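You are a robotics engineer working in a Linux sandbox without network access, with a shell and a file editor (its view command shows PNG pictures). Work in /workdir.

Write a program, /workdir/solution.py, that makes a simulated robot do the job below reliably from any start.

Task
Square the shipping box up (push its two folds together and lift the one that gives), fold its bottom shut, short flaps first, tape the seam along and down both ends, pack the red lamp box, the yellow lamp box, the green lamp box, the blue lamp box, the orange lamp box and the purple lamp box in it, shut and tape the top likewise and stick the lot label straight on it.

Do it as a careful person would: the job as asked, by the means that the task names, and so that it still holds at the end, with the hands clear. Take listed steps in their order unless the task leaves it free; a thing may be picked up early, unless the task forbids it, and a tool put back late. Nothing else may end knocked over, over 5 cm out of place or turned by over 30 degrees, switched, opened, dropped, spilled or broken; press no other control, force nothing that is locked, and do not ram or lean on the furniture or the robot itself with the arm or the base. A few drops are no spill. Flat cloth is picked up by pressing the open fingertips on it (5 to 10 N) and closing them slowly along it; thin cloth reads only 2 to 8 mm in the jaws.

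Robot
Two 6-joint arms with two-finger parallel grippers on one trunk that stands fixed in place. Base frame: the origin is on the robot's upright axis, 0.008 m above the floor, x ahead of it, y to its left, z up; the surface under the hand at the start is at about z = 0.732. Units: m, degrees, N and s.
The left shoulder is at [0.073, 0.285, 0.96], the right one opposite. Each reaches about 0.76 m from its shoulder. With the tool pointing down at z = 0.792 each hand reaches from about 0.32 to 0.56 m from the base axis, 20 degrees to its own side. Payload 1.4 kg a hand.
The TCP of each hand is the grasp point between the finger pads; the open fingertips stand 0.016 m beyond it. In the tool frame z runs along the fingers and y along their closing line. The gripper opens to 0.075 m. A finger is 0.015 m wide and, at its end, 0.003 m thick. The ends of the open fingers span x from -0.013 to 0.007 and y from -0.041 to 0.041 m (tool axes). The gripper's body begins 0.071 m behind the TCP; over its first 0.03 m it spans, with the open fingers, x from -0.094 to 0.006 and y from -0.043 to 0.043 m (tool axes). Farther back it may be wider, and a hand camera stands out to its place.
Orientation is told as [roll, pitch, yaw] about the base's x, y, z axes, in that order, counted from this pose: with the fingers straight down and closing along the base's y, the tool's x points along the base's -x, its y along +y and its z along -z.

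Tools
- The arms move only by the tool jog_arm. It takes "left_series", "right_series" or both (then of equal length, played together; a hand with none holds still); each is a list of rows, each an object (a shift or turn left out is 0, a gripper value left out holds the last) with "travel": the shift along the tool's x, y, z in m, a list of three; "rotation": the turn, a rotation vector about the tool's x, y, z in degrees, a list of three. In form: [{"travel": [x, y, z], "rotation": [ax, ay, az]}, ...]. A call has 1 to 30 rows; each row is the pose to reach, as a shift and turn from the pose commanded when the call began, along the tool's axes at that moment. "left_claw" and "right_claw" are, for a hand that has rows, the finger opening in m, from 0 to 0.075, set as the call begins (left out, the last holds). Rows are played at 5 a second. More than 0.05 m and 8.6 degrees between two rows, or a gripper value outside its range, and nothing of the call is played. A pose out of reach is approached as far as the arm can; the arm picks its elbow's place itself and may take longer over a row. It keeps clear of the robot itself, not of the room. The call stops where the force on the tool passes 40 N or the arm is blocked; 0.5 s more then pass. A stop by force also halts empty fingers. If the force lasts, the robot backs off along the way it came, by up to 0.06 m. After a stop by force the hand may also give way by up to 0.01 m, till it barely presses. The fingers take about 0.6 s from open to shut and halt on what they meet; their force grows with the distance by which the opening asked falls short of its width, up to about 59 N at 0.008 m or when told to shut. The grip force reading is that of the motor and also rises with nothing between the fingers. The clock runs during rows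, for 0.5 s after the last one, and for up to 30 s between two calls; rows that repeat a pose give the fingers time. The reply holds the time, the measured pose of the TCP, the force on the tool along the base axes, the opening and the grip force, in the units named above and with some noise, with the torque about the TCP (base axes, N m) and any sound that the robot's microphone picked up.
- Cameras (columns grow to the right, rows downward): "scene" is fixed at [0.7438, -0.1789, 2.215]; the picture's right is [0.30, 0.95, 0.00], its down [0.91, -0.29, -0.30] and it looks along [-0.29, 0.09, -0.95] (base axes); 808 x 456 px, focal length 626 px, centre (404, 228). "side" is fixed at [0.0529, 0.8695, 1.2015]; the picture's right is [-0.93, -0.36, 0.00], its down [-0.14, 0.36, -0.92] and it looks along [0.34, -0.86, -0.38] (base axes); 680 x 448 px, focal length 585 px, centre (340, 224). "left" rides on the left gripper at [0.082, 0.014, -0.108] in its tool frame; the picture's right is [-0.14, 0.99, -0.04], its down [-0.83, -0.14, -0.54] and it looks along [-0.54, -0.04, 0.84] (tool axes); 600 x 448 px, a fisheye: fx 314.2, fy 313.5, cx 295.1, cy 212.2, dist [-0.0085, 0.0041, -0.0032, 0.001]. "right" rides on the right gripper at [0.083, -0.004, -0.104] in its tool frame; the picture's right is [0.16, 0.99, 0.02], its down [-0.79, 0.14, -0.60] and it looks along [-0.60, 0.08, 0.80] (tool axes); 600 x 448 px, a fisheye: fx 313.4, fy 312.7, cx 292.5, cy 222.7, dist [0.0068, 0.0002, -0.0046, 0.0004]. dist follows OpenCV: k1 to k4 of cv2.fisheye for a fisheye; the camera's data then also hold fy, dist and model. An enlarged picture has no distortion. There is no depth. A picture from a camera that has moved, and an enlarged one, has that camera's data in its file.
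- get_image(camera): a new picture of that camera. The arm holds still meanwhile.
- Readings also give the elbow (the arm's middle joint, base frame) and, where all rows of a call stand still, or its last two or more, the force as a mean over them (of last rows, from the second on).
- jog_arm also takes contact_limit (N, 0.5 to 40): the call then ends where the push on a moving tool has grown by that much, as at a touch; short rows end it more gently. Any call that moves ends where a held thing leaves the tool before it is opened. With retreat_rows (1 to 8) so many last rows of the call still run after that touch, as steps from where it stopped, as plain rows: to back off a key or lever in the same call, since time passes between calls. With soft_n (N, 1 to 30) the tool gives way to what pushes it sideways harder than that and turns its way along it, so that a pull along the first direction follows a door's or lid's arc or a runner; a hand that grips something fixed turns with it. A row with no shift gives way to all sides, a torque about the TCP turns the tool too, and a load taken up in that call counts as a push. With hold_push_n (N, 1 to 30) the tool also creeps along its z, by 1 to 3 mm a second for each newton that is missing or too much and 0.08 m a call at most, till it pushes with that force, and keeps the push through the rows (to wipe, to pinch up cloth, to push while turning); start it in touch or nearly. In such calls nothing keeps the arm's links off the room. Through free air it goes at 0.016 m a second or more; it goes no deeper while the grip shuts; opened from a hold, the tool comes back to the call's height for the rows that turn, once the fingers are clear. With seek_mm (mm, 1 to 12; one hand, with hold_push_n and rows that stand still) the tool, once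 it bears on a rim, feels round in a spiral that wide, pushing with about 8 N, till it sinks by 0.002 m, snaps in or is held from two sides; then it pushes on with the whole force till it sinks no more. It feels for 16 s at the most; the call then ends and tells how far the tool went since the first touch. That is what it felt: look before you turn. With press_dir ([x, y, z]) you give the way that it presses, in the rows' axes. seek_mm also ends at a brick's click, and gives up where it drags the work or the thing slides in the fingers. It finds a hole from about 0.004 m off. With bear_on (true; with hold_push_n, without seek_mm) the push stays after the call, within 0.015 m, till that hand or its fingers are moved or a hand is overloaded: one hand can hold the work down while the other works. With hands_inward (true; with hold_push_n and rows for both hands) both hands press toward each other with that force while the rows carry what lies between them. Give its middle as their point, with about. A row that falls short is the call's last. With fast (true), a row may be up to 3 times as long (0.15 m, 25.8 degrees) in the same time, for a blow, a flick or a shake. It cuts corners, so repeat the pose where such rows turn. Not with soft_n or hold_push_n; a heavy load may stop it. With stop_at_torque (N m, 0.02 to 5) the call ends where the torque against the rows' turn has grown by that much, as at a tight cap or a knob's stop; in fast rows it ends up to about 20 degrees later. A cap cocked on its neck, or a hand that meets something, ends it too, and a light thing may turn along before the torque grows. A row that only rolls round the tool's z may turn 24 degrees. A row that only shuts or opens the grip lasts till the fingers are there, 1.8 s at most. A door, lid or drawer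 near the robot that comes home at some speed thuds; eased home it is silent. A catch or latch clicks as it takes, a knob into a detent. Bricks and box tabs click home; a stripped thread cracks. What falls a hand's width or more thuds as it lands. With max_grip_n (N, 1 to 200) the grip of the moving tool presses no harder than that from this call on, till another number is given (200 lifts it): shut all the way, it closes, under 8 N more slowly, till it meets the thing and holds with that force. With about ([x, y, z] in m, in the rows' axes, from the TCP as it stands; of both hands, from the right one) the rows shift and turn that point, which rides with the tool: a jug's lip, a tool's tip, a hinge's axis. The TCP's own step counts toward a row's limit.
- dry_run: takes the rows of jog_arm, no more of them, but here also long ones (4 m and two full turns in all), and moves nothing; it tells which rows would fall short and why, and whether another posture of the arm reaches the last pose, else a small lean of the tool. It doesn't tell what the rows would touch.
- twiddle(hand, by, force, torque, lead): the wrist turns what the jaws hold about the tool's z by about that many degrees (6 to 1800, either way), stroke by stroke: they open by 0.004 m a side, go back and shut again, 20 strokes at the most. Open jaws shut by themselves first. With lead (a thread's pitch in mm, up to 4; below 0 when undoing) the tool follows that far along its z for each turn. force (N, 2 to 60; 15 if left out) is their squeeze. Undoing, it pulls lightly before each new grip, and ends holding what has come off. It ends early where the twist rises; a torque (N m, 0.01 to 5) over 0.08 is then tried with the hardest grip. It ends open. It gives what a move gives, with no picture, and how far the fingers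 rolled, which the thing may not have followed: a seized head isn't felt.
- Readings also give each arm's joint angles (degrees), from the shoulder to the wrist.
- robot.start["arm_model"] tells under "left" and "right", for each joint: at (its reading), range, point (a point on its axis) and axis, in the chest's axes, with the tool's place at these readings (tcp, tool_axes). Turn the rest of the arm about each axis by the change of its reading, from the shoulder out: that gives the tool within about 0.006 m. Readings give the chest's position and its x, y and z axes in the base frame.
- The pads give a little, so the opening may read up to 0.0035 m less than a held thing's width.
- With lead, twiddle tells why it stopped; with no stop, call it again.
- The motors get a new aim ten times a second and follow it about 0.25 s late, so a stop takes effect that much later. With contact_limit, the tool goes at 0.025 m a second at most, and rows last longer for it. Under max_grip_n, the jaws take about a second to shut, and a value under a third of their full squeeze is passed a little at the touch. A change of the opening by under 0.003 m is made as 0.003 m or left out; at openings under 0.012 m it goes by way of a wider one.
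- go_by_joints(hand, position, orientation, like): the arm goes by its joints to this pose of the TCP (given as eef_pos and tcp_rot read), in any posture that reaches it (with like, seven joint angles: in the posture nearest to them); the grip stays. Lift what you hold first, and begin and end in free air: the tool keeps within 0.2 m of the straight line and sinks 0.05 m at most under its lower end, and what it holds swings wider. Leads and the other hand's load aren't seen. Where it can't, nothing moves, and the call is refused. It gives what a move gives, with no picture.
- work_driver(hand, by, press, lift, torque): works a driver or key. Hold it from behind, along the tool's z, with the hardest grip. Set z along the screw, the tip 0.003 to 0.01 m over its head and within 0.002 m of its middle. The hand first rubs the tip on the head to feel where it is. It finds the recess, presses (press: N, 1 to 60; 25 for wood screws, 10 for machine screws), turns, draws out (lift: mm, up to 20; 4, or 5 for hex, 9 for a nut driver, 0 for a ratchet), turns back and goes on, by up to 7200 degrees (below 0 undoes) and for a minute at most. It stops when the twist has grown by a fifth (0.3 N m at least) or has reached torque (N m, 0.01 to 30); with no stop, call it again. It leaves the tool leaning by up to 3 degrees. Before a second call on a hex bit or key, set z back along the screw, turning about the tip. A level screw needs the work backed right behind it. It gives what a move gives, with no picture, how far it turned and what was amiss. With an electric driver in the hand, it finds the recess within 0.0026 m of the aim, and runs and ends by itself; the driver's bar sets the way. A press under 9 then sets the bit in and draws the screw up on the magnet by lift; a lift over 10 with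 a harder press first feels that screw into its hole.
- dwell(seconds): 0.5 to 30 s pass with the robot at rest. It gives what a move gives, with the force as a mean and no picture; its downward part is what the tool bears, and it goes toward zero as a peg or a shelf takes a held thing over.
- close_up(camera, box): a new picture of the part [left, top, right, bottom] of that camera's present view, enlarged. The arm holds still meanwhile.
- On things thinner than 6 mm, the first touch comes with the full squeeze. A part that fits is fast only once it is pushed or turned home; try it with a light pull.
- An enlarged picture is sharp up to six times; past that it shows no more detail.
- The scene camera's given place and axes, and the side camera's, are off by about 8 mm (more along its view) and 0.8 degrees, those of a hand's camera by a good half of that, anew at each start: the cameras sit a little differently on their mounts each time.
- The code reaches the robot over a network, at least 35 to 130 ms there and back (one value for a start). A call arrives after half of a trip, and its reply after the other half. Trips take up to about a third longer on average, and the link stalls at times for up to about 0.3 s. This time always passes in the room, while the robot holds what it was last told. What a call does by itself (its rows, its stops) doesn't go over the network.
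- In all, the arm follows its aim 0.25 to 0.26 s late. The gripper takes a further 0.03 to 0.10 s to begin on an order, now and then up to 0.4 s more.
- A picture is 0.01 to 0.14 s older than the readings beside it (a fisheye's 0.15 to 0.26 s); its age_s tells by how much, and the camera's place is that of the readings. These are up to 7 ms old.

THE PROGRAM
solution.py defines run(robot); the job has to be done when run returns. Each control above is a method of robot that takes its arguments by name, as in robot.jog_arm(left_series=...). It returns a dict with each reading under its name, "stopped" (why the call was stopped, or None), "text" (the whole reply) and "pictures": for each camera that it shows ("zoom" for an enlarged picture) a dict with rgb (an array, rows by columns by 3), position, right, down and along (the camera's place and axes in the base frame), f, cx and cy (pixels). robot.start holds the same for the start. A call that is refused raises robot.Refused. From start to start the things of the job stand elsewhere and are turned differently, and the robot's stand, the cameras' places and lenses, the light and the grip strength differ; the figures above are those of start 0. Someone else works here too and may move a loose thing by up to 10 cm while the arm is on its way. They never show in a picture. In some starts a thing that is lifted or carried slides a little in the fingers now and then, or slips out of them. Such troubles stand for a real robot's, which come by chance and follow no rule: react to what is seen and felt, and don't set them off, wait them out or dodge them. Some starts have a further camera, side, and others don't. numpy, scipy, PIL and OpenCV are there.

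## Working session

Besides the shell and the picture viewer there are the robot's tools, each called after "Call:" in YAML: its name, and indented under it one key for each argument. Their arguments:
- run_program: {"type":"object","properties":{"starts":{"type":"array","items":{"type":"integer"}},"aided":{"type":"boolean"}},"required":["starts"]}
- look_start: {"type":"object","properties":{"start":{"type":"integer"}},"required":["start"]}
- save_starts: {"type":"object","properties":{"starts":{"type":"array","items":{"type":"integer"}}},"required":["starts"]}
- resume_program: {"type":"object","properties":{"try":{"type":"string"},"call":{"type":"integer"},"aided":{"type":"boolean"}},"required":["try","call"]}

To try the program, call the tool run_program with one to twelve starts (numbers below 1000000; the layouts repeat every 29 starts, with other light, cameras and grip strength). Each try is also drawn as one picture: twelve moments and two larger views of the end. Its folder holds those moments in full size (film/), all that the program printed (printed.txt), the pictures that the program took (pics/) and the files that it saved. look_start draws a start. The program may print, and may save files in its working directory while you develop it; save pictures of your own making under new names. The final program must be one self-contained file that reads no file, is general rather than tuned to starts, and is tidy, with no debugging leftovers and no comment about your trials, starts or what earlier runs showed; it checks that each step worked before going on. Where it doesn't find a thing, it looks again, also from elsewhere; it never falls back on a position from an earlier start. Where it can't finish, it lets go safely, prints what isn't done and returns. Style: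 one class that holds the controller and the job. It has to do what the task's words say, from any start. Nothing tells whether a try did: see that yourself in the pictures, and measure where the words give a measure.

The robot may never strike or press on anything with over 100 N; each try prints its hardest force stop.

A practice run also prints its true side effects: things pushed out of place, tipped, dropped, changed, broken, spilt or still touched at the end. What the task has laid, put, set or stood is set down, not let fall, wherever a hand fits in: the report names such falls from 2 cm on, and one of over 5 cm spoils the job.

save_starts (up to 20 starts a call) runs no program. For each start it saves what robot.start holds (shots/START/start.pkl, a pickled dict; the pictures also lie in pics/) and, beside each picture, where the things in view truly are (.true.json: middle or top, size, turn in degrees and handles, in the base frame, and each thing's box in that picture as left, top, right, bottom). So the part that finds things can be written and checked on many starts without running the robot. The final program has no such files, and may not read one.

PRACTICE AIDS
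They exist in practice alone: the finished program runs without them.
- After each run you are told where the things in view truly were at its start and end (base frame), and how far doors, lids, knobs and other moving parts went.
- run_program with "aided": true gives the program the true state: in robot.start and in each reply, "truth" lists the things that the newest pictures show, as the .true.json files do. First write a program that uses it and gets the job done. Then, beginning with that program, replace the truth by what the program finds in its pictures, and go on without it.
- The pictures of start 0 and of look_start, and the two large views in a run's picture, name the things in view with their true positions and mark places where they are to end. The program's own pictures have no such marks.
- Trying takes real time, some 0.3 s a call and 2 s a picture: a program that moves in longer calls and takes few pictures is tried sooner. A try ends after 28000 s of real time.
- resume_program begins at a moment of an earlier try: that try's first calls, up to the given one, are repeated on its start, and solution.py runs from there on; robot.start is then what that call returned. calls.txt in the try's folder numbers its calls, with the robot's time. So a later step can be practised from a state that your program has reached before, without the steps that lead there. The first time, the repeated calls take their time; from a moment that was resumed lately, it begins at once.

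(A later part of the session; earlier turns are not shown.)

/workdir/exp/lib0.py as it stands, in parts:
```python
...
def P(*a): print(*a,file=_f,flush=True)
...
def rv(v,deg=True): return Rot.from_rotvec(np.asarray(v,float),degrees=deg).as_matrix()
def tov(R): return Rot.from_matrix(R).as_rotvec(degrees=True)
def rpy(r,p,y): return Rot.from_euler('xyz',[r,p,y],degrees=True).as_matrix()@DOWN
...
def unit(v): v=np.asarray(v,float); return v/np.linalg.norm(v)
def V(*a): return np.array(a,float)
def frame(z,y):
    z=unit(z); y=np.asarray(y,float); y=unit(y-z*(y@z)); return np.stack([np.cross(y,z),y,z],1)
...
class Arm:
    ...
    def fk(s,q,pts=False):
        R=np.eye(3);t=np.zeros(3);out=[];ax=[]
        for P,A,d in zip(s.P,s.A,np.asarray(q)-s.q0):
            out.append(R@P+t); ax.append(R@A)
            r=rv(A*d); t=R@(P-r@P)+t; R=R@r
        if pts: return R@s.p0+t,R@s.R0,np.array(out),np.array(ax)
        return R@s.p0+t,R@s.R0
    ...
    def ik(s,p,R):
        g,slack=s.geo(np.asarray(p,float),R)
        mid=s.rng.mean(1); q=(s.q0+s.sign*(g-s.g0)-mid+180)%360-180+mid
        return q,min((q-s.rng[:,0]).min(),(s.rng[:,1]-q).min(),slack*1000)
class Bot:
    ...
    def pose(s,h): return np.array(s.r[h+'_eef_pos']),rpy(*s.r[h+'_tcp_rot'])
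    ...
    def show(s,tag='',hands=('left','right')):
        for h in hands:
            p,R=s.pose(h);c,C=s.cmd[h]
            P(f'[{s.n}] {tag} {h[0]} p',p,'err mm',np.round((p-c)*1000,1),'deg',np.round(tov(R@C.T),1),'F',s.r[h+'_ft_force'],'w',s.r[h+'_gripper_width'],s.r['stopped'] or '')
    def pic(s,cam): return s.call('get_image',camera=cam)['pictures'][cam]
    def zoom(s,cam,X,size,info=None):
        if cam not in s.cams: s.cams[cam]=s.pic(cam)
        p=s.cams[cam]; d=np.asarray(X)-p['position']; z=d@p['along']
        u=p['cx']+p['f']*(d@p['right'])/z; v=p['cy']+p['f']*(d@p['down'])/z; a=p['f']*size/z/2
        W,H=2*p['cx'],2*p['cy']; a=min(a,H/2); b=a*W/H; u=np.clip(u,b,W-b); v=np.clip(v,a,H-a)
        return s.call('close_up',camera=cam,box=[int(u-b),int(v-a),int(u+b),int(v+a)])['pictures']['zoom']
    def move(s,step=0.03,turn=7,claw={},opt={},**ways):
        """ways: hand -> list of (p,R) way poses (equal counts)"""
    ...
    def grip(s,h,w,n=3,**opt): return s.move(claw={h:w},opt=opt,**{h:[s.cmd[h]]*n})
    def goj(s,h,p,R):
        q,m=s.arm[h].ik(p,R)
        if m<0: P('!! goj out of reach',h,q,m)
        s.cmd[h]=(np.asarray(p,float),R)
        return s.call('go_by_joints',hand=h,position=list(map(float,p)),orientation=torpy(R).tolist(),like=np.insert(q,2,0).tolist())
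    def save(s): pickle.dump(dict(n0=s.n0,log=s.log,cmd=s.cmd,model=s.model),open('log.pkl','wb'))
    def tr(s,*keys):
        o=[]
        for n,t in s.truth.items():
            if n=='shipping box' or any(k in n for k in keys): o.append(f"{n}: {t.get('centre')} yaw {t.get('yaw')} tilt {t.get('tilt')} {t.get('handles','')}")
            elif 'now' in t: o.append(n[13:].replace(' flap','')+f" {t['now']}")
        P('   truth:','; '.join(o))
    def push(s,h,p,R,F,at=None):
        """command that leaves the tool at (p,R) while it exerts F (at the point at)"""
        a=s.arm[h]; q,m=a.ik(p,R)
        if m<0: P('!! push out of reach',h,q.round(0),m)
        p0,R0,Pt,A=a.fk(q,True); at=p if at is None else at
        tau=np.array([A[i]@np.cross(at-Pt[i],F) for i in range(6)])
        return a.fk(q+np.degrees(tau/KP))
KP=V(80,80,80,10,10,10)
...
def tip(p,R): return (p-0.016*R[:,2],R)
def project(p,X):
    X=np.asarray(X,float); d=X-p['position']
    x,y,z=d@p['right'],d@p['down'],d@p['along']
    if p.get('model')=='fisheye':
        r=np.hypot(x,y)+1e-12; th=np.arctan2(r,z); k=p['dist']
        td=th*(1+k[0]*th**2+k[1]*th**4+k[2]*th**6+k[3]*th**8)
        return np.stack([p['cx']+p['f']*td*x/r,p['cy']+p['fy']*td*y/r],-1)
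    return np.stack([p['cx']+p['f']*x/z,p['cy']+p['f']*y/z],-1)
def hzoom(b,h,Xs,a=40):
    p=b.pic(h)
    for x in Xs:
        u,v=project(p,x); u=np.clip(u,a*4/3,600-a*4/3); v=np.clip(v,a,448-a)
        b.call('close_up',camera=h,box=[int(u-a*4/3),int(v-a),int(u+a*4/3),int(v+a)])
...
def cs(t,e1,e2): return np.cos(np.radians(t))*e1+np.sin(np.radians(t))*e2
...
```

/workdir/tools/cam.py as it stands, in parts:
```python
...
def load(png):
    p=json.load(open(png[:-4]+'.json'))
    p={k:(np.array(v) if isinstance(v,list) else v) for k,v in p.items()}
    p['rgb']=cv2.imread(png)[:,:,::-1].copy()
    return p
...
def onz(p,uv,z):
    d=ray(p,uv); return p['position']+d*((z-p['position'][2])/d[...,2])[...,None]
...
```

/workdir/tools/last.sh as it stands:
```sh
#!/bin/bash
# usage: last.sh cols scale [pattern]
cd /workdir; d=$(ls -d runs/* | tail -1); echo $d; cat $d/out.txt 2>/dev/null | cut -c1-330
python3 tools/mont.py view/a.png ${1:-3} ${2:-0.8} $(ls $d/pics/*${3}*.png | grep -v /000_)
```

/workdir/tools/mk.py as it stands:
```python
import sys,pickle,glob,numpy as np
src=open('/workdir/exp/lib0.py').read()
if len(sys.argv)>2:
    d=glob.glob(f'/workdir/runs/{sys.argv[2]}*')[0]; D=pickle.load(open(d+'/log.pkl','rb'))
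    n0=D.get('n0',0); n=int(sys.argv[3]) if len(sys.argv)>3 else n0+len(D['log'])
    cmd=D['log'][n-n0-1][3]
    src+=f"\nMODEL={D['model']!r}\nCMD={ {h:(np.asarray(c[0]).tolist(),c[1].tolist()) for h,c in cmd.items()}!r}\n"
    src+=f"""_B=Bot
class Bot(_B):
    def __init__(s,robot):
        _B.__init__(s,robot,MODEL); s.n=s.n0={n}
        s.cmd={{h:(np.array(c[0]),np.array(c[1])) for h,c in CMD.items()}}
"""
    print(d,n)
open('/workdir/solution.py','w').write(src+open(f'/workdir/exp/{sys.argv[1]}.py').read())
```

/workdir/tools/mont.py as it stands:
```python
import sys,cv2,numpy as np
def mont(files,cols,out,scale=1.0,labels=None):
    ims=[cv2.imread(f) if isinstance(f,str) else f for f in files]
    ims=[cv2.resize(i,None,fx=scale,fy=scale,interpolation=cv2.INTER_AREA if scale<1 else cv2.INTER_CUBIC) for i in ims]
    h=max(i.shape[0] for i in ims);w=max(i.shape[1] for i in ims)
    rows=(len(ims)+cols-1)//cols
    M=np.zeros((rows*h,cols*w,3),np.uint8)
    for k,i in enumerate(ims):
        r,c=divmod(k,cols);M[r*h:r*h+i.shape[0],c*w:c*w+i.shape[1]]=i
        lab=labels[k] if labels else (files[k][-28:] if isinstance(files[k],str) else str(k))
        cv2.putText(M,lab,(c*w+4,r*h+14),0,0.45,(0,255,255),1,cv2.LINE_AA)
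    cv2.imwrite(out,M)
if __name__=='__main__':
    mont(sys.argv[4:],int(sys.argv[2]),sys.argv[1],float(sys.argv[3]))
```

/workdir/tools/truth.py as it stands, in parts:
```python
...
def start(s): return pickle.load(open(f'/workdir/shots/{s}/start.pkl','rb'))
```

View /workdir/view/a.png

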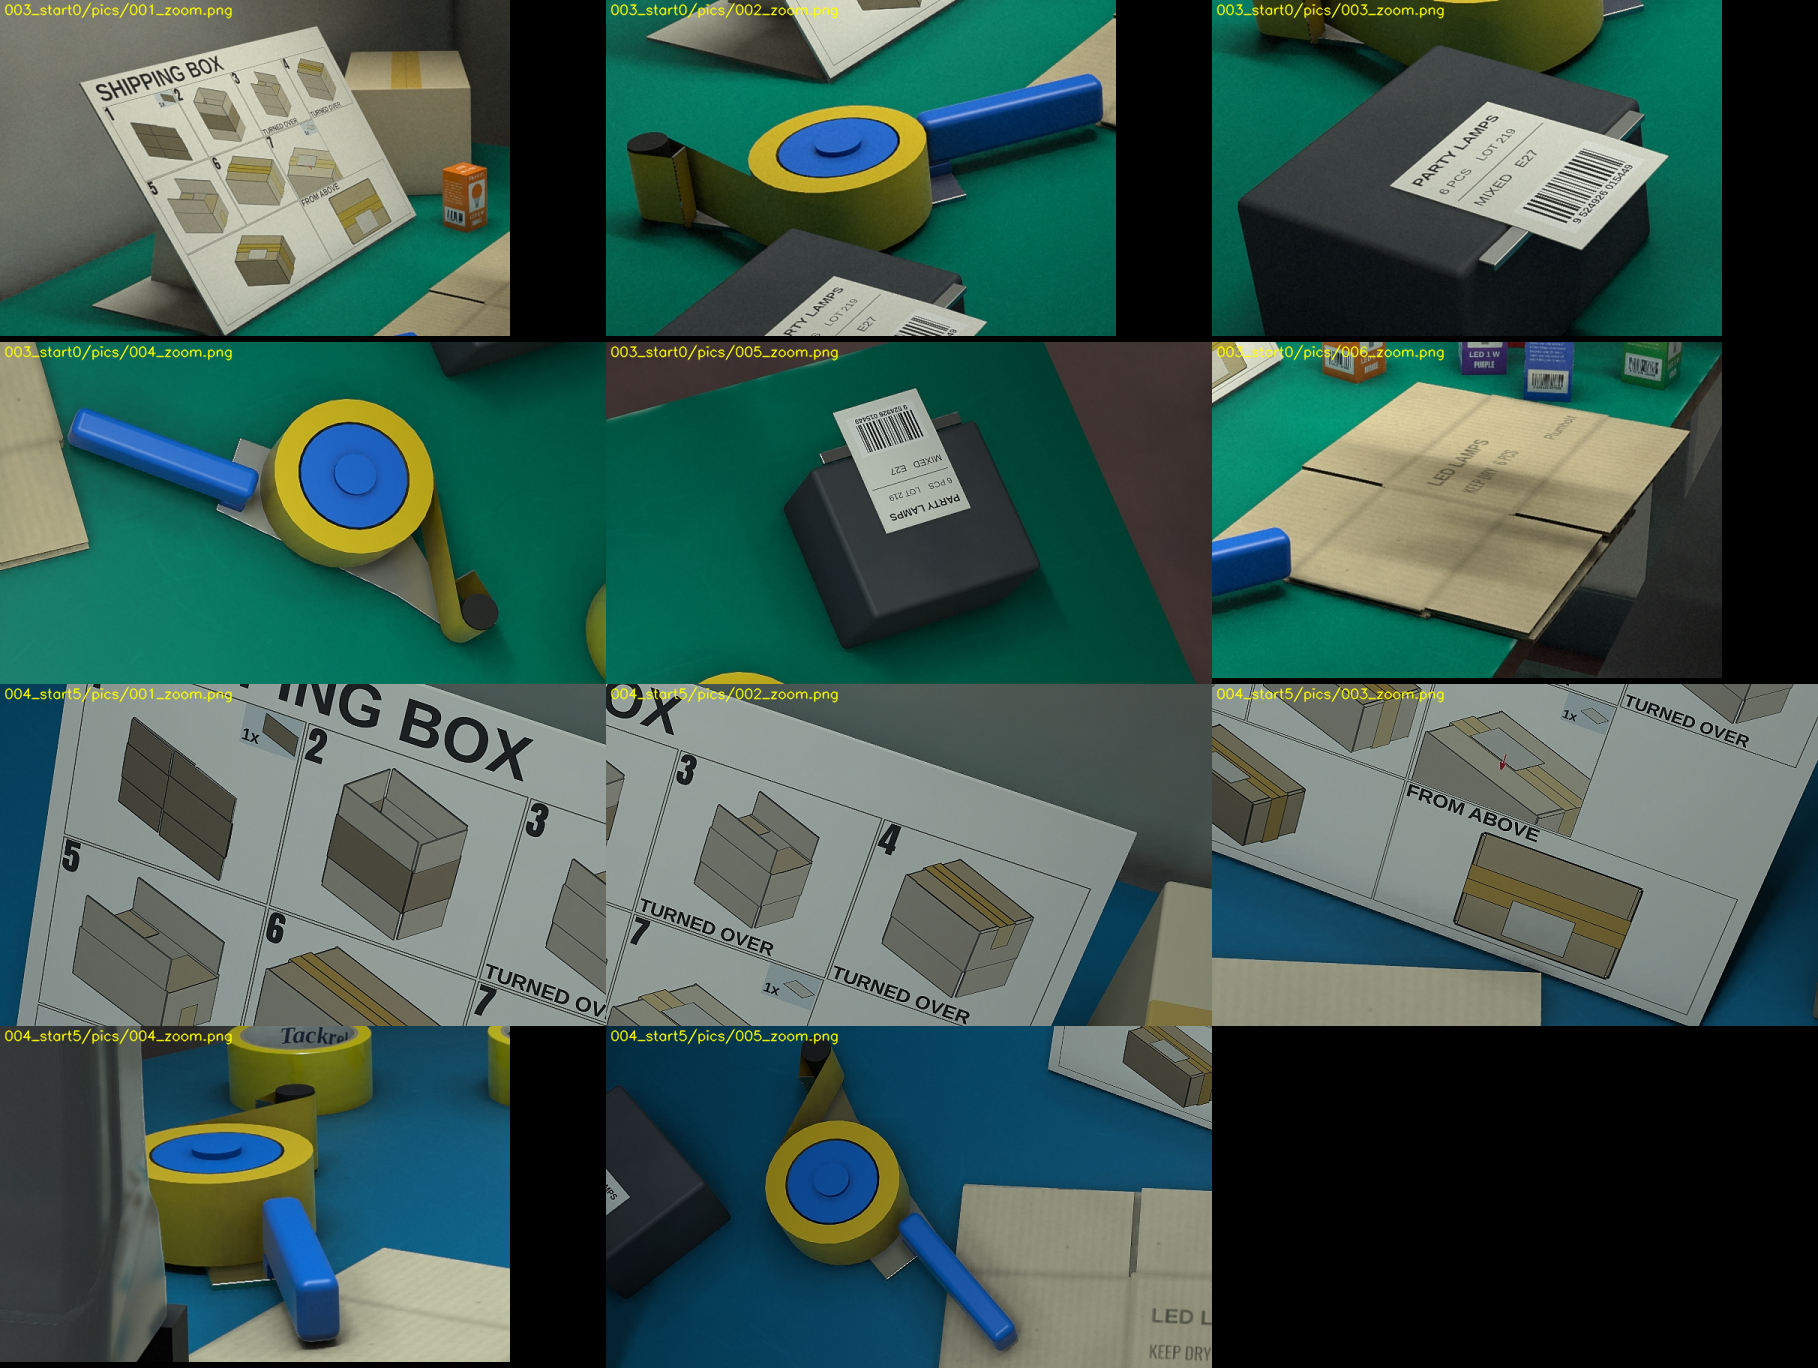

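```bash
cd /workdir && cat > exp/e8.py <<'EOF'
def run(robot):
    b=Bot(robot)
    yaw=6; gx=cs(yaw,X,Y); gy=np.cross(Z,gx); H=V(0.313,0.218,0.759); C=V(0.404,0.244,0.759)
    b.move(left=(V(0.30,0.42,0.99),rpy(0,0,0)))
    b.zoom('scene',C,0.25)
    b.zoom('scene',C+0.14*gx-0.04*gy,0.12)
    b.zoom('side',C+0.14*gx-0.04*gy,0.10)
    b.move(left=(V(0.58,0.215,0.85),rpy(0,-20,6)))
    hzoom(b,'left',[C+0.14*gx-0.04*gy],70)
    R=rv(gy*-15)@frame(-Z,gy)
    b.move(left=[(V(0.5,0.215,0.9),R),(H+0.1*Z,R)],claw={'left':0.05})
    b.pic('left')
    b.move(left=(H-0.006*Z+0.02*gx,R),step=0.015)
    b.zoom('side',H,0.2)
    b.grip('left',0); b.show('grip',['left'])
    b.move(left=(H+0.15*Z+0.02*gx,R),step=0.015); b.show('lift',['left'])
    b.zoom('side',C+0.15*Z,0.35); b.tr('gun')
    b.pic('left'); b.tr('gun')
    b.save()
EOF
python3 tools/mk.py e8
```

```text
(no output)
```

Call:
run_program:
  starts: [28]
  aided: true

```text
start 28: the program ran to its end; ended at 17 s after 15 calls; force stops 0; side effects: sc gun is still touched; picture: runs/014_start28/film.png
truly, at the start (base frame, m): red lamp box middle [0.352, -0.347, 0.774], turned -15.0 degrees; shipping box inside top [0.429, 0.048, 0.809], turned -80.0 degrees; yellow lamp box middle [0.314, -0.181, 0.774], turned -121.0 degrees; green lamp box middle [0.488, -0.255, 0.774], turned -57.0 degrees; blue lamp box middle [0.396, -0.416, 0.774], turned -96.0 degrees; orange lamp box middle [0.487, -0.495, 0.774], turned 102.0 degrees; purple lamp box middle [0.335, -0.487, 0.774], turned 58.0 degrees; lot label middle [0.405, 0.457, 0.805], turned -112.0 degrees; shipping box left bottom flap middle [0.383, 0.076, 0.738], turned to 0.0 degrees (shut 90.0, open 0.0); shipping box front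 bottom flap middle [0.385, 0.04, 0.732], turned to 0.0 degrees (shut 90.0, open 0.0); shipping box back bottom flap middle [0.411, -0.107, 0.741], turned to 0.0 degrees (shut 90.0, open 0.0); shipping box right bottom flap middle [0.421, -0.141, 0.735], turned to -0.0 degrees (shut 90.0, open 0.0); shipping box left wall middle [0.472, 0.091, 0.738], turned to 2.0 degrees (shut 90.0, open 0.0); shipping box back wall middle [0.504, -0.091, 0.741], turned to 178.0 degrees (shut 90.0, open 0.0); blue tape gun middle [0.404, 0.244, 0.759], turned 6.0 degrees; shipping box left top flap middle [0.56, 0.107, 0.738], turned to 0.0 degrees (shut 90.0, open 0.0)
truly, at the end (base frame, m): shipping box middle [0.478, 0.057, 0.732], turned -80.0 degrees; red lamp box middle [0.352, -0.347, 0.774], turned -15.0 degrees; shipping box inside top [0.429, 0.048, 0.809], turned -80.0 degrees; yellow lamp box middle [0.314, -0.181, 0.774], turned -121.0 degrees; green lamp box middle [0.488, -0.255, 0.774], turned -57.0 degrees; blue lamp box middle [0.396, -0.416, 0.774], turned -96.0 degrees; orange lamp box middle [0.487, -0.495, 0.774], turned 102.0 degrees; purple lamp box middle [0.335, -0.487, 0.774], turned 58.0 degrees; lot label middle [0.405, 0.457, 0.805], turned -112.0 degrees; blue tape gun middle [0.386, 0.25, 0.896], turned 9.0 degrees; shipping box left bottom flap middle [0.383, 0.076, 0.738], turned to 0.0 degrees (shut 90.0, open 0.0); shipping box front bottom flap middle [0.385, 0.04, 0.732], turned to 0.0 degrees (shut 90.0, open 0.0); shipping box left wall middle [0.472, 0.091, 0.738], turned to 2.0 degrees (shut 90.0, open 0.0); label feeder middle [0.44, 0.443, 0.768], turned -112.0 degrees; shipping box left top flap middle [0.56, 0.107, 0.738], turned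 to 0.0 degrees (shut 90.0, open 0.0); shipping box front top flap middle [0.57, 0.073, 0.732], turned to 0.0 degrees (shut 90.0, open 0.0)
truly, parts that move: shipping box left bottom flap turns from 90 (shut) to 0 (open) degrees: 0 at the start, 0 to 0 on the way, 0 at the end; shipping box front bottom flap turns from 90 (shut) to 0 (open) degrees: 0 at the start, 0 to 0 on the way, 0 at the end; shipping box back bottom flap turns from 90 (shut) to 0 (open) degrees: 0 at the start, 0 to 0 on the way, 0 at the end; shipping box right bottom flap turns from 90 (shut) to 0 (open) degrees: -0 at the start, -0 to -0 on the way, -0 at the end; shipping box left wall turns from 90 (shut) to 0 (open) degrees: 2 at the start, 2 to 2 on the way, 2 at the end; shipping box back wall turns from 90 (shut) to 0 (open) degrees: 178 at the start, 178 to 178 on the way, 178 at the end; shipping box left top flap turns from 90 (shut) to 0 (open) degrees: 0 at the start, 0 to 0 on the way, 0 at the end; shipping box front top flap turns from 90 (shut) to 0 (open) degrees: 0 at the start, 0 to 0 on the way, 0 at the end
```

```bash
cd /workdir && tools/last.sh 3 0.8
```

```text
runs/014_start28
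[12] grip l p [0.3338 0.2196 0.7555] err mm [ 0.9 -0.5  2.5] deg [ 0.  -0.2 -0. ] F [0.7, -1.4, 1.0] w 0.0218 
[13] lift l p [0.3178 0.2227 0.8974] err mm [-15.1   2.6 -11.6] deg [0.4 4.4 0. ] F [-0.4, 0.2, -5.9] w 0.0218 
   truth: shipping box: [0.478, 0.057, 0.732] yaw -80.0 tilt 0 ; blue tape gun: [0.386, 0.25, 0.896] yaw 9.0 tilt 4 [[0.297, 0.218, 0.902]]; left bottom 0.0; front bottom 0.0; left wall 2.0; left top 0.0; front top 0.0
   truth: shipping box: [0.478, 0.057, 0.732] yaw -80.0 tilt 0 ; blue tape gun: [0.386, 0.25, 0.896] yaw 9.0 tilt 4 [[0.297, 0.218, 0.902]]; left bottom 0.0; front bottom 0.0; left wall 2.0; left top 0.0; front top 0.0
```

View /workdir/view/a.png

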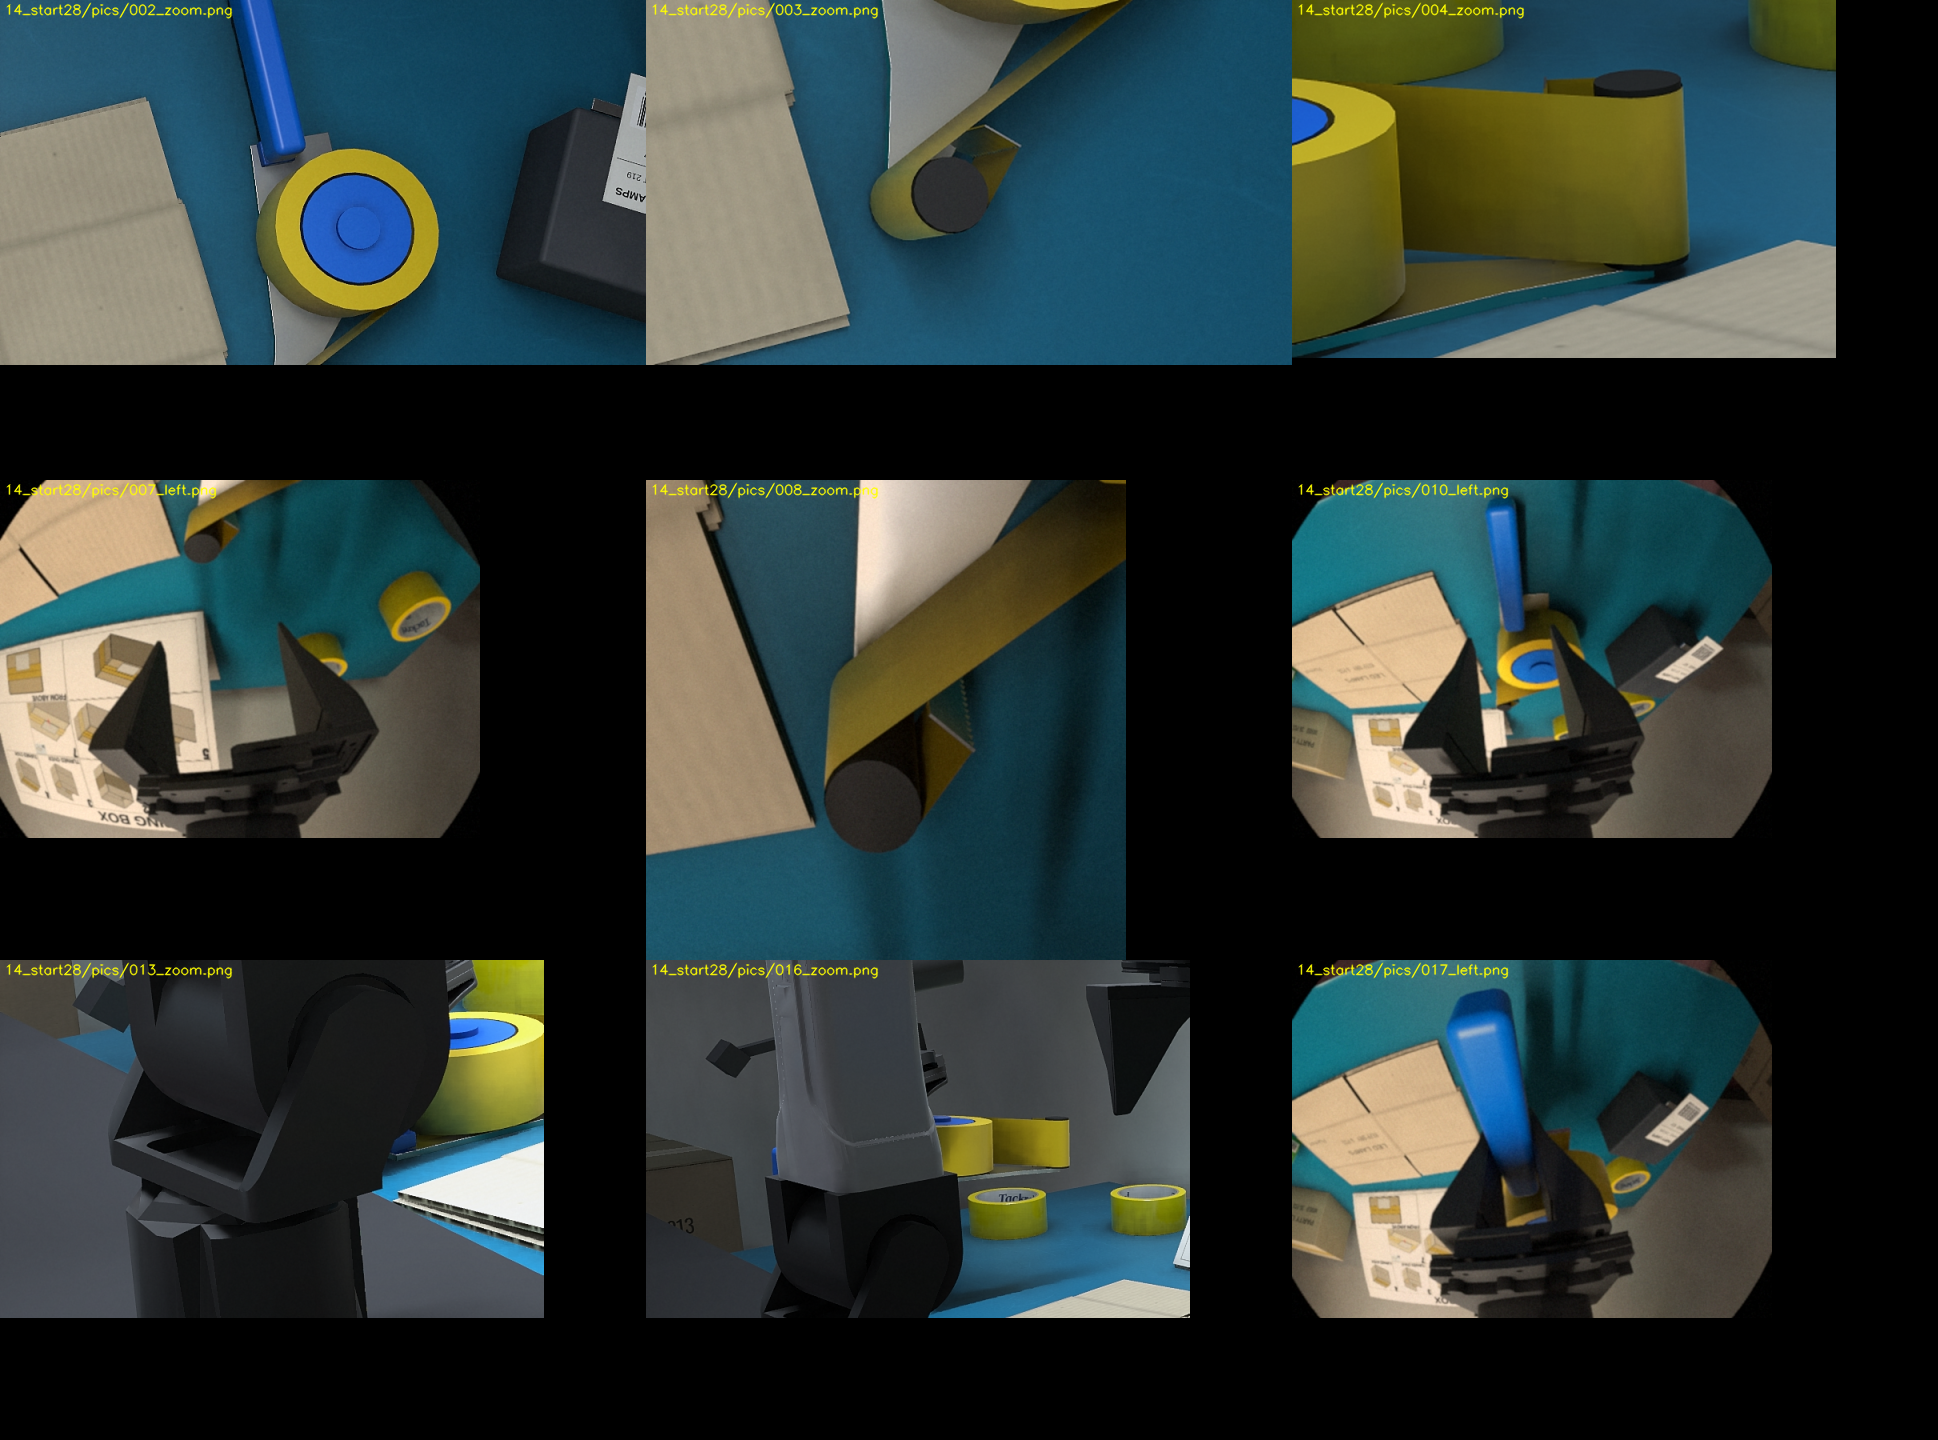

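```bash
cd /workdir && python3 - <<'EOF'
import sys; sys.path.insert(0,'tools')
from cam import *
np.set_printoptions(precision=4,suppress=True)
a=load('runs/014_start28/pics/002_zoom.png'); b=load('runs/014_start28/pics/003_zoom.png')
hub=onz(a,np.array([359,228])/0.8,0.788); edge=onz(a,np.array([439,228])/0.8,0.785)
h1=onz(a,np.array([292,153])/0.8,0.774); h2=onz(a,np.array([259,0])/0.8,0.774)
ro=onz(b,np.array([951-646,195])/0.8,0.785); re=onz(b,np.array([989-646,195])/0.8,0.785); bl=onz(b,np.array([1021-646,146])/0.8,0.785)
gx=h1-h2; gx/=np.linalg.norm(gx); gy=np.cross([0,0,1],gx); print(np.degrees(np.arctan2(gx[1],gx[0])))
G=np.array([gx,gy])
for n,p in dict(hub=hub,edge=edge,ro=ro,re=re,bl=bl).items(): print(n,p,G@(p-h1))
print(np.linalg.norm(edge-hub),np.linalg.norm(re-ro), G@(bl-ro))
EOF
```

```text
4.597158380097718
hub [0.4398 0.2536 0.788 ] [0.059  0.0289]
edge [0.4434 0.3078 0.785 ] [0.0669 0.0827]
ro [0.5514 0.2037 0.785 ] [ 0.1662 -0.0297]
re [0.5523 0.216  0.785 ] [ 0.1681 -0.0175]
bl [0.5373 0.2285 0.785 ] [ 0.1542 -0.0038]
0.054469325585597625 0.012336776318333683 [-0.012   0.0258]
```

```bash
cd /workdir && cat > /tmp/s1.py <<'EOF'
import sys; sys.path[:0]=['tools','exp']
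from lib0 import *; from truth import *
m=start(28)['arm_model']; A={h:Arm(m[h]) for h in m}
ROLL=V(0.166,-0.030,0); G=V(-0.045,0,-0.004)
def gunR(mot,lean):   # lean: handle leads by this much
    gx=-cs(lean,Z,mot); gz=np.cross(Z,mot); return np.stack([gx,np.cross(gz,gx),gz],1)
def tool(roller,Rg,beta):
    T=rv(Y*-beta)@frame(-Z,Y); return roller+Rg@(G-ROLL),Rg@T
for h in ['left']:
  for beta in [0,15,30,45]:
    res=[]
    for psi in range(0,360,15):
      mot=cs(psi,X,Y); best=(-999,)
      for cx in [0.38,0.42,0.46]:
        for cy in [-0.05,0,0.05,0.1]:
          mm=999
          for H in [0.115,0.19]:
            c=V(cx,cy,0.74+H)
            for s,dz,lean in [(-0.125,-0.05,30),(-0.125,0.015,30),(0,0.015,40),(0.125,0.015,48),(0.125,-0.06,48),(0.135,-0.06,25)]:
              q,g=A[h].ik(*tool(c+s*mot+dz*Z,gunR(mot,lean),beta))
              if g<mm: mm=g;qq=q
          if mm>best[0]: best=(round(mm,1),psi,cx,cy,qq.round(0))
      res.append(best)
    print(h,beta); 
    for r in res:
        if r[0]>-8: print('   ',r)
EOF
python3 /tmp/s1.py
```

```text
left 0
left 15
    (np.float64(-2.2), 105, 0.38, -0.05, array([  62.,   -6.,  155.,  -23.,  157., -120.]))
    (np.float64(8.1), 120, 0.42, 0, array([ 62.,  -8., 167., -22., 166., -84.]))
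    (np.float64(8.2), 135, 0.46, 0.1, array([ 54., -23., 149.,  43., 170., -52.]))
left 30
    (np.float64(-1.3), 105, 0.38, -0.05, array([  51.,  -33.,  176.,  -28.,  130., -111.]))
    (np.float64(10.0), 120, 0.38, 0, array([ 76., -30., 165.,  25., 159., -60.]))
    (np.float64(6.4), 135, 0.46, 0.1, array([ 54., -34., 169.,  11., 156., -75.]))
left 45
    (np.float64(3.0), 105, 0.38, -0.05, array([  37.,  -55.,  155.,   19.,  104., -115.]))
    (np.float64(7.4), 120, 0.38, 0, array([ 71., -57., 168.,  30., 142., -78.]))
    (np.float64(9.1), 135, 0.42, 0.1, array([ 69., -49., 129.,  79., 149., -57.]))
```

```bash
cd /workdir && cat >> exp/lib0.py <<'EOF'
ROLL=V(0.166,-0.030,0); COM=V(0.05,0.01,0)
def gunR(mot,lean):
    gx=-cs(lean,Z,mot); gz=np.cross(Z,mot); return np.stack([gx,np.cross(gz,gx),gz],1)
class Gun:
    def __init__(s,b,beta,G,W=4.0): s.b=b; s.T=rv(Y*-beta)@frame(-Z,Y); s.G=G; s.W=W
    def cmd(s,roller,Rg,F=V(0,0,0)):
        a=s.b.arm['left']; p=roller+Rg@(s.G-ROLL); R=Rg@s.T; q,m=a.ik(p,R)
        if m<0: P('!! gun out of reach',q.round(0),m)
        _,_,Pt,A=a.fk(q,True); c=roller+Rg@(COM-ROLL)
        tau=np.array([A[i]@(np.cross(roller-Pt[i],F)+np.cross(c-Pt[i],s.W*Z)) for i in range(6)])
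        return a.fk(q+np.degrees(tau/KP))
    def now(s):
        p,R=s.b.pose('left'); Rg=R@s.T.T; return p-Rg@(s.G-ROLL),Rg
EOF
cat > exp/e9.py <<'EOF'
def run(robot):
    b=Bot(robot); g=Gun(b,15,V(-0.045,0,-0.004))
    m=cs(125,X,Y); A=V(0.53,-0.1,0.742+0.0125)
    def rep(t,want,Rg):
        p,R=g.now(); P(b.n,t,'roller',p,'err',np.round((p-want)*1000,1),np.round(tov(R@Rg.T),1),'F',b.r['left_ft_force'],b.r['left_ft_torque'],b.r['left_gripper_width'],[l for l in b.r['text'].split('\n') if 'sound' in l.lower()])
    def go(t,p,lean,F=V(0,0,0),step=0.01,pic=True):
        b.move(left=g.cmd(p,gunR(m,lean),F),step=step,turn=4); rep(t,p,gunR(m,lean))
        if pic: b.zoom('side',p+0.02*Z,0.2)
    b.move(left=(V(0.33,0.22,1.02),b.cmd['left'][1]),right=tip(V(0.41,-0.17,0.9),rpy(0,0,0)),claw={'right':0})
    p=V(0.41,-0.17,0.742); b.move(right=b.push('right',*tip(p,rpy(25,0,0)),-10*Z,p),step=0.015)
    b.goj('left',*g.cmd(A+0.1*Z,gunR(m,30)))
    go('above',A+0.03*Z,30); b.tr('gun')
    go('touch',A,30,-2*Z)
    go('press',A,30,-6*Z)
    for s in [0.02,0.05,0.1,0.15]: go('roll',A+s*m,30,-6*Z)
    b.tr('gun','tape'); b.zoom('scene',A+0.07*m,0.25)
    B=A+0.15*m
    go('lift',B+0.02*Z,30)
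    go('lift',B+0.05*Z,30)
    go('tilt',B+0.05*Z,10)
    b.save()
EOF
python3 tools/mk.py e9 014
```

```text
/workdir/runs/014_start28 15
```

Call:
resume_program:
  try: "014_start28"
  call: 15
  aided: true

```text
start 28: the program crashed; ended at 22 s after 3 calls; force stops 0; side effects: sc gun is still touched; sc lamp is still touched; picture: runs/015_start28/film.png
truly, at the start (base frame, m): red lamp box middle [0.352, -0.347, 0.774], turned -15.0 degrees; shipping box inside top [0.429, 0.048, 0.809], turned -80.0 degrees; yellow lamp box middle [0.314, -0.181, 0.774], turned -121.0 degrees; green lamp box middle [0.488, -0.255, 0.774], turned -57.0 degrees; blue lamp box middle [0.396, -0.416, 0.774], turned -96.0 degrees; orange lamp box middle [0.487, -0.495, 0.774], turned 102.0 degrees; purple lamp box middle [0.335, -0.487, 0.774], turned 58.0 degrees; lot label middle [0.405, 0.457, 0.805], turned -112.0 degrees; shipping box left bottom flap middle [0.383, 0.076, 0.738], turned to 0.0 degrees (shut 90.0, open 0.0); shipping box front bottom flap middle [0.385, 0.04, 0.732], turned to 0.0 degrees (shut 90.0, open 0.0); shipping box back bottom flap middle [0.411, -0.107, 0.741], turned to 0.0 degrees (shut 90.0, open 0.0); shipping box right bottom flap middle [0.421, -0.141, 0.735], turned to -0.0 degrees (shut 90.0, open 0.0); shipping box left wall middle [0.472, 0.091, 0.738], turned to 2.0 degrees (shut 90.0, open 0.0); shipping box back wall middle [0.504, -0.091, 0.741], turned to 178.0 degrees (shut 90.0, open 0.0); blue tape gun middle [0.404, 0.244, 0.759], turned 6.0 degrees; shipping box left top flap middle [0.56, 0.107, 0.738], turned to 0.0 degrees (shut 90.0, open 0.0)
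truly, at the end (base frame, m): shipping box middle [0.478, 0.057, 0.732], turned -80.0 degrees; red lamp box middle [0.352, -0.347, 0.774], turned -15.0 degrees; shipping box inside top [0.429, 0.048, 0.809], turned -80.0 degrees; yellow lamp box middle [0.314, -0.181, 0.774], turned -121.0 degrees; green lamp box middle [0.498, -0.249, 0.777], turned -57.0 degrees; blue lamp box middle [0.396, -0.416, 0.774], turned -96.0 degrees; orange lamp box middle [0.487, -0.495, 0.774], turned 102.0 degrees; purple lamp box middle [0.335, -0.487, 0.774], turned 58.0 degrees; lot label middle [0.405, 0.457, 0.805], turned -112.0 degrees; shipping box right bottom flap middle [0.421, -0.141, 0.735], turned to -0.0 degrees (shut 90.0, open 0.0); shipping box back bottom flap middle [0.411, -0.107, 0.741], turned to 0.0 degrees (shut 90.0, open 0.0); blue tape gun middle [0.386, 0.25, 1.011], turned 9.0 degrees; shipping box back wall middle [0.504, -0.091, 0.741], turned to 178.0 degrees (shut 90.0, open 0.0); shipping box back top flap middle [0.596, -0.075, 0.741], turned to 0.0 degrees (shut 90.0, open 0.0); shipping box front bottom flap middle [0.385, 0.04, 0.732], turned to 0.0 degrees (shut 90.0, open 0.0); shipping box left bottom flap middle [0.383, 0.076, 0.738], turned to 0.0 degrees (shut 90.0, open 0.0)
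truly, parts that move: shipping box left bottom flap turns from 90 (shut) to 0 (open) degrees: 0 at the start, 0 to 0 on the way, 0 at the end; shipping box front bottom flap turns from 90 (shut) to 0 (open) degrees: 0 at the start, 0 to 0 on the way, 0 at the end; shipping box back bottom flap turns from 90 (shut) to 0 (open) degrees: 0 at the start, 0 to 0 on the way, 0 at the end; shipping box right bottom flap turns from 90 (shut) to 0 (open) degrees: -0 at the start, -0 to -0 on the way, -0 at the end; shipping box left wall turns from 90 (shut) to 0 (open) degrees: 2 at the start, 2 to 2 on the way, 2 at the end; shipping box back wall turns from 90 (shut) to 0 (open) degrees: 178 at the start, 178 to 178 on the way, 178 at the end; shipping box left top flap turns from 90 (shut) to 0 (open) degrees: 0 at the start, 0 to 0 on the way, 0 at the end; shipping box front top flap turns from 90 (shut) to 0 (open) degrees: 0 at the start, 0 to 0 on the way, 0 at the end
Traceback (most recent call last):
  File "solution.py", line 175, in run
    b.goj('left',*g.cmd(A+0.1*Z,gunR(m,30)))
    ~~~~~^^^^^^^^^^^^^^^^^^^^^^^^^^^^^^^^^^^
  File "solution.py", line 108, in goj
    return s.call('go_by_joints',hand=h,position=list(map(float,p)),orientation=torpy(R).tolist(),like=np.insert(q,2,0).tolist())
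           ~~~~~~^^^^^^^^^^^^^^^^^^^^^^^^^^^^^^^^^^^^^^^^^^^^^^^^^^^^^^^^^^^^^^^^^^^^^^^^^^^^^^^^^^^^^^^^^^^^^^^^^^^^^^^^^^^^^^^^
  File "solution.py", line 59, in call
    r=getattr(s.robot,name)(**k); s.n+=1
Refused: it found no way there; nothing moved
```

```bash
cd /workdir && tools/last.sh 3 0.75
```

```text
runs/015_start28
```

View /workdir/view/a.png

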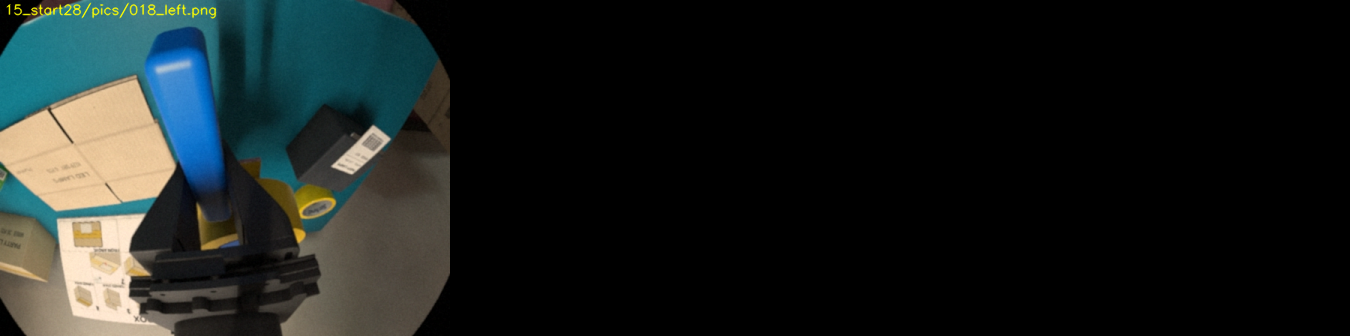

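```bash
cd /workdir && cat >> exp/lib0.py <<'EOF'
def seg(a,b,r0,r1=None,n=None):
    a,b=np.asarray(a,float),np.asarray(b,float); r1=r0 if r1 is None else r1
    n=n or int(np.ceil(np.linalg.norm(b-a)/max(0.008,min(r0,r1))))+1
    return np.c_[np.linspace(a,b,n),np.linspace(r0,r1,n)]
def hand_balls(w):
    B=[seg((-.044,0,-.17),(-.044,0,-.10),.031),seg((.088,0,-.113),(.088,0,-.113),.02,n=1),seg((-.02,0,-.125),(.07,0,-.115),.008)]
    for s in(-1,1):
        y=lambda t:s*(w/2+t)
        B+=[seg((.003,y(.0015),.014),(.003,y(.02),-.066),.002),seg((-.006,y(.0015),.014),(-.048,y(.012),-.037),.002),seg((-.048,y(.012),-.037),(-.092,y(.012),-.058),.003),
            seg((.003,y(.0015),.014),(.003,y(.0015),-.066),.002),seg((-.006,y(.0015),.014),(-.048,y(.0015),-.037),.002),
            seg((0,y(.016),-.063),(-.089,y(.016),-.063),.006),seg((-.004,s*.033,-.08),(-.084,s*.033,-.08),.01)]
    B+=[seg((x,-.033,-.08),(x,.033,-.08),.01) for x in(-.004,-.044,-.084)]
    return np.vstack(B)
def place(B,p,R): return np.c_[B[:,:3]@R.T+p,B[:,3]]
def arm_balls(a,q,w):
    p,R,Pt,A=a.fk(q,True); W=p+R@a.w; n=A[1]
    J=[x-n*((x-W)@n) for x in Pt[1:4]]; f=unit(J[2]-J[1]); up=np.cross(f,n); out=np.cross(unit(W-J[2]),n)
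    return np.vstack([seg(J[0],J[1],.045),seg(J[1]+.05*up,J[2],.04,.037),seg(J[2],W,.037),seg(W,W+.055*out,.033),place(hand_balls(w),p,R)])
GUNB=np.vstack([seg((-.115,0,0),(-.01,0,0),.016),seg((.166,-.03,-.018),(.166,-.03,.018),.0125),seg((.154,-.006,-.025),(.154,-.006,.025),.003)]+[seg((.059+.04*np.cos(t),.029+.04*np.sin(t),-.015),(.059+.04*np.cos(t),.029+.04*np.sin(t),.015),.0155) for t in np.arange(16)*np.pi/8])
def gap(A,B): return (np.linalg.norm(A[:,None,:3]-B[None,:,:3],axis=2)-A[:,3,None]-B[None,:,3]).min()
def boxgap(A,c,R,half):
    d=np.abs((A[:,:3]-c)@R)-half; return (np.linalg.norm(np.maximum(d,0),axis=1)+np.minimum(d.max(1),0)-A[:,3]).min()
def jway(b,h,p,R):
    a=b.arm[h]; q0,q1=a.ik(*b.cmd[h])[0],a.ik(p,R)[0]; n=int(np.abs(q1-q0).max()/4)+2
    return [a.fk(q) for q in np.linspace(q0,q1,n)[1:-1]]+[(p,R)]
EOF
cat > tools/draw.py <<'EOF'
import numpy as np, cv2, itertools
def view(sets,boxes,az,el,c=(0.35,0,0.95),S=600,size=(480,420),txt=''):
    az,el=np.radians([az,el]); d=np.array([np.cos(az)*np.cos(el),np.sin(az)*np.cos(el),np.sin(el)])
    r=np.array([-np.sin(az),np.cos(az),0]); u=np.cross(d,r); im=np.full((size[1],size[0],3),255,np.uint8)
    pr=lambda x:(int(size[0]/2+S*(x-c)@r),int(size[1]/2-S*(x-c)@u)); c=np.array(c)
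    cols=[(200,120,60),(60,60,200),(0,180,200),(0,160,0)]
    it=[(b[:3]@d,b,cols[i%4]) for i,B in enumerate(sets) for b in B]
    for cc,R,h in boxes:
        K=list(itertools.product([-1,1],repeat=3))
        for a,b in itertools.combinations(K,2):
            if sum(x!=y for x,y in zip(a,b))==1: cv2.line(im,pr(cc+R@(np.array(a)*h)),pr(cc+R@(np.array(b)*h)),(60,60,60),1,cv2.LINE_AA)
    for _,b,col in sorted(it,key=lambda t:t[0]):
        cv2.circle(im,pr(b[:3]),max(1,int(S*b[3])),col,-1,cv2.LINE_AA); cv2.circle(im,pr(b[:3]),max(1,int(S*b[3])),tuple(int(x*.6) for x in col),1,cv2.LINE_AA)
    cv2.putText(im,txt,(4,14),0,0.45,(0,0,0)); cv2.rectangle(im,(0,0),size,(0,0,0))
    return im
EOF
cat > /tmp/s2.py <<'EOF'
import sys; sys.path[:0]=['tools','exp']
from lib0 import *; from truth import *; import cam
S=start(0); m=S['arm_model']; A={h:Arm(m[h]) for h in m}
ims=[]
for c in ['side','scene']:
    p=S['pictures'][c]; p={k:(np.array(v) if isinstance(v,list) else v) for k,v in p.items()}
    im=cv2.resize(p['rgb'][:448,:,::-1],None,fx=1.3,fy=1.3)
    for h in A:
        q=np.array(S[h+'_joint angles'])[[0,1,3,4,5,6]]
        B=arm_balls(A[h],q,0.075); print(len(B))
        for b in B:
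            uv=project(p,b[:3])*1.3; r=1.3*p['f']*b[3]/((b[:3]-p['position'])@p['along'])
            cv2.circle(im,(int(uv[0]),int(uv[1])),max(1,int(r)),(0,255,255),1)
    ims.append(im)
cv2.imwrite('view/a.png',np.hstack(ims))
EOF
python3 /tmp/s2.py
```

```text
210
209
210
209
```

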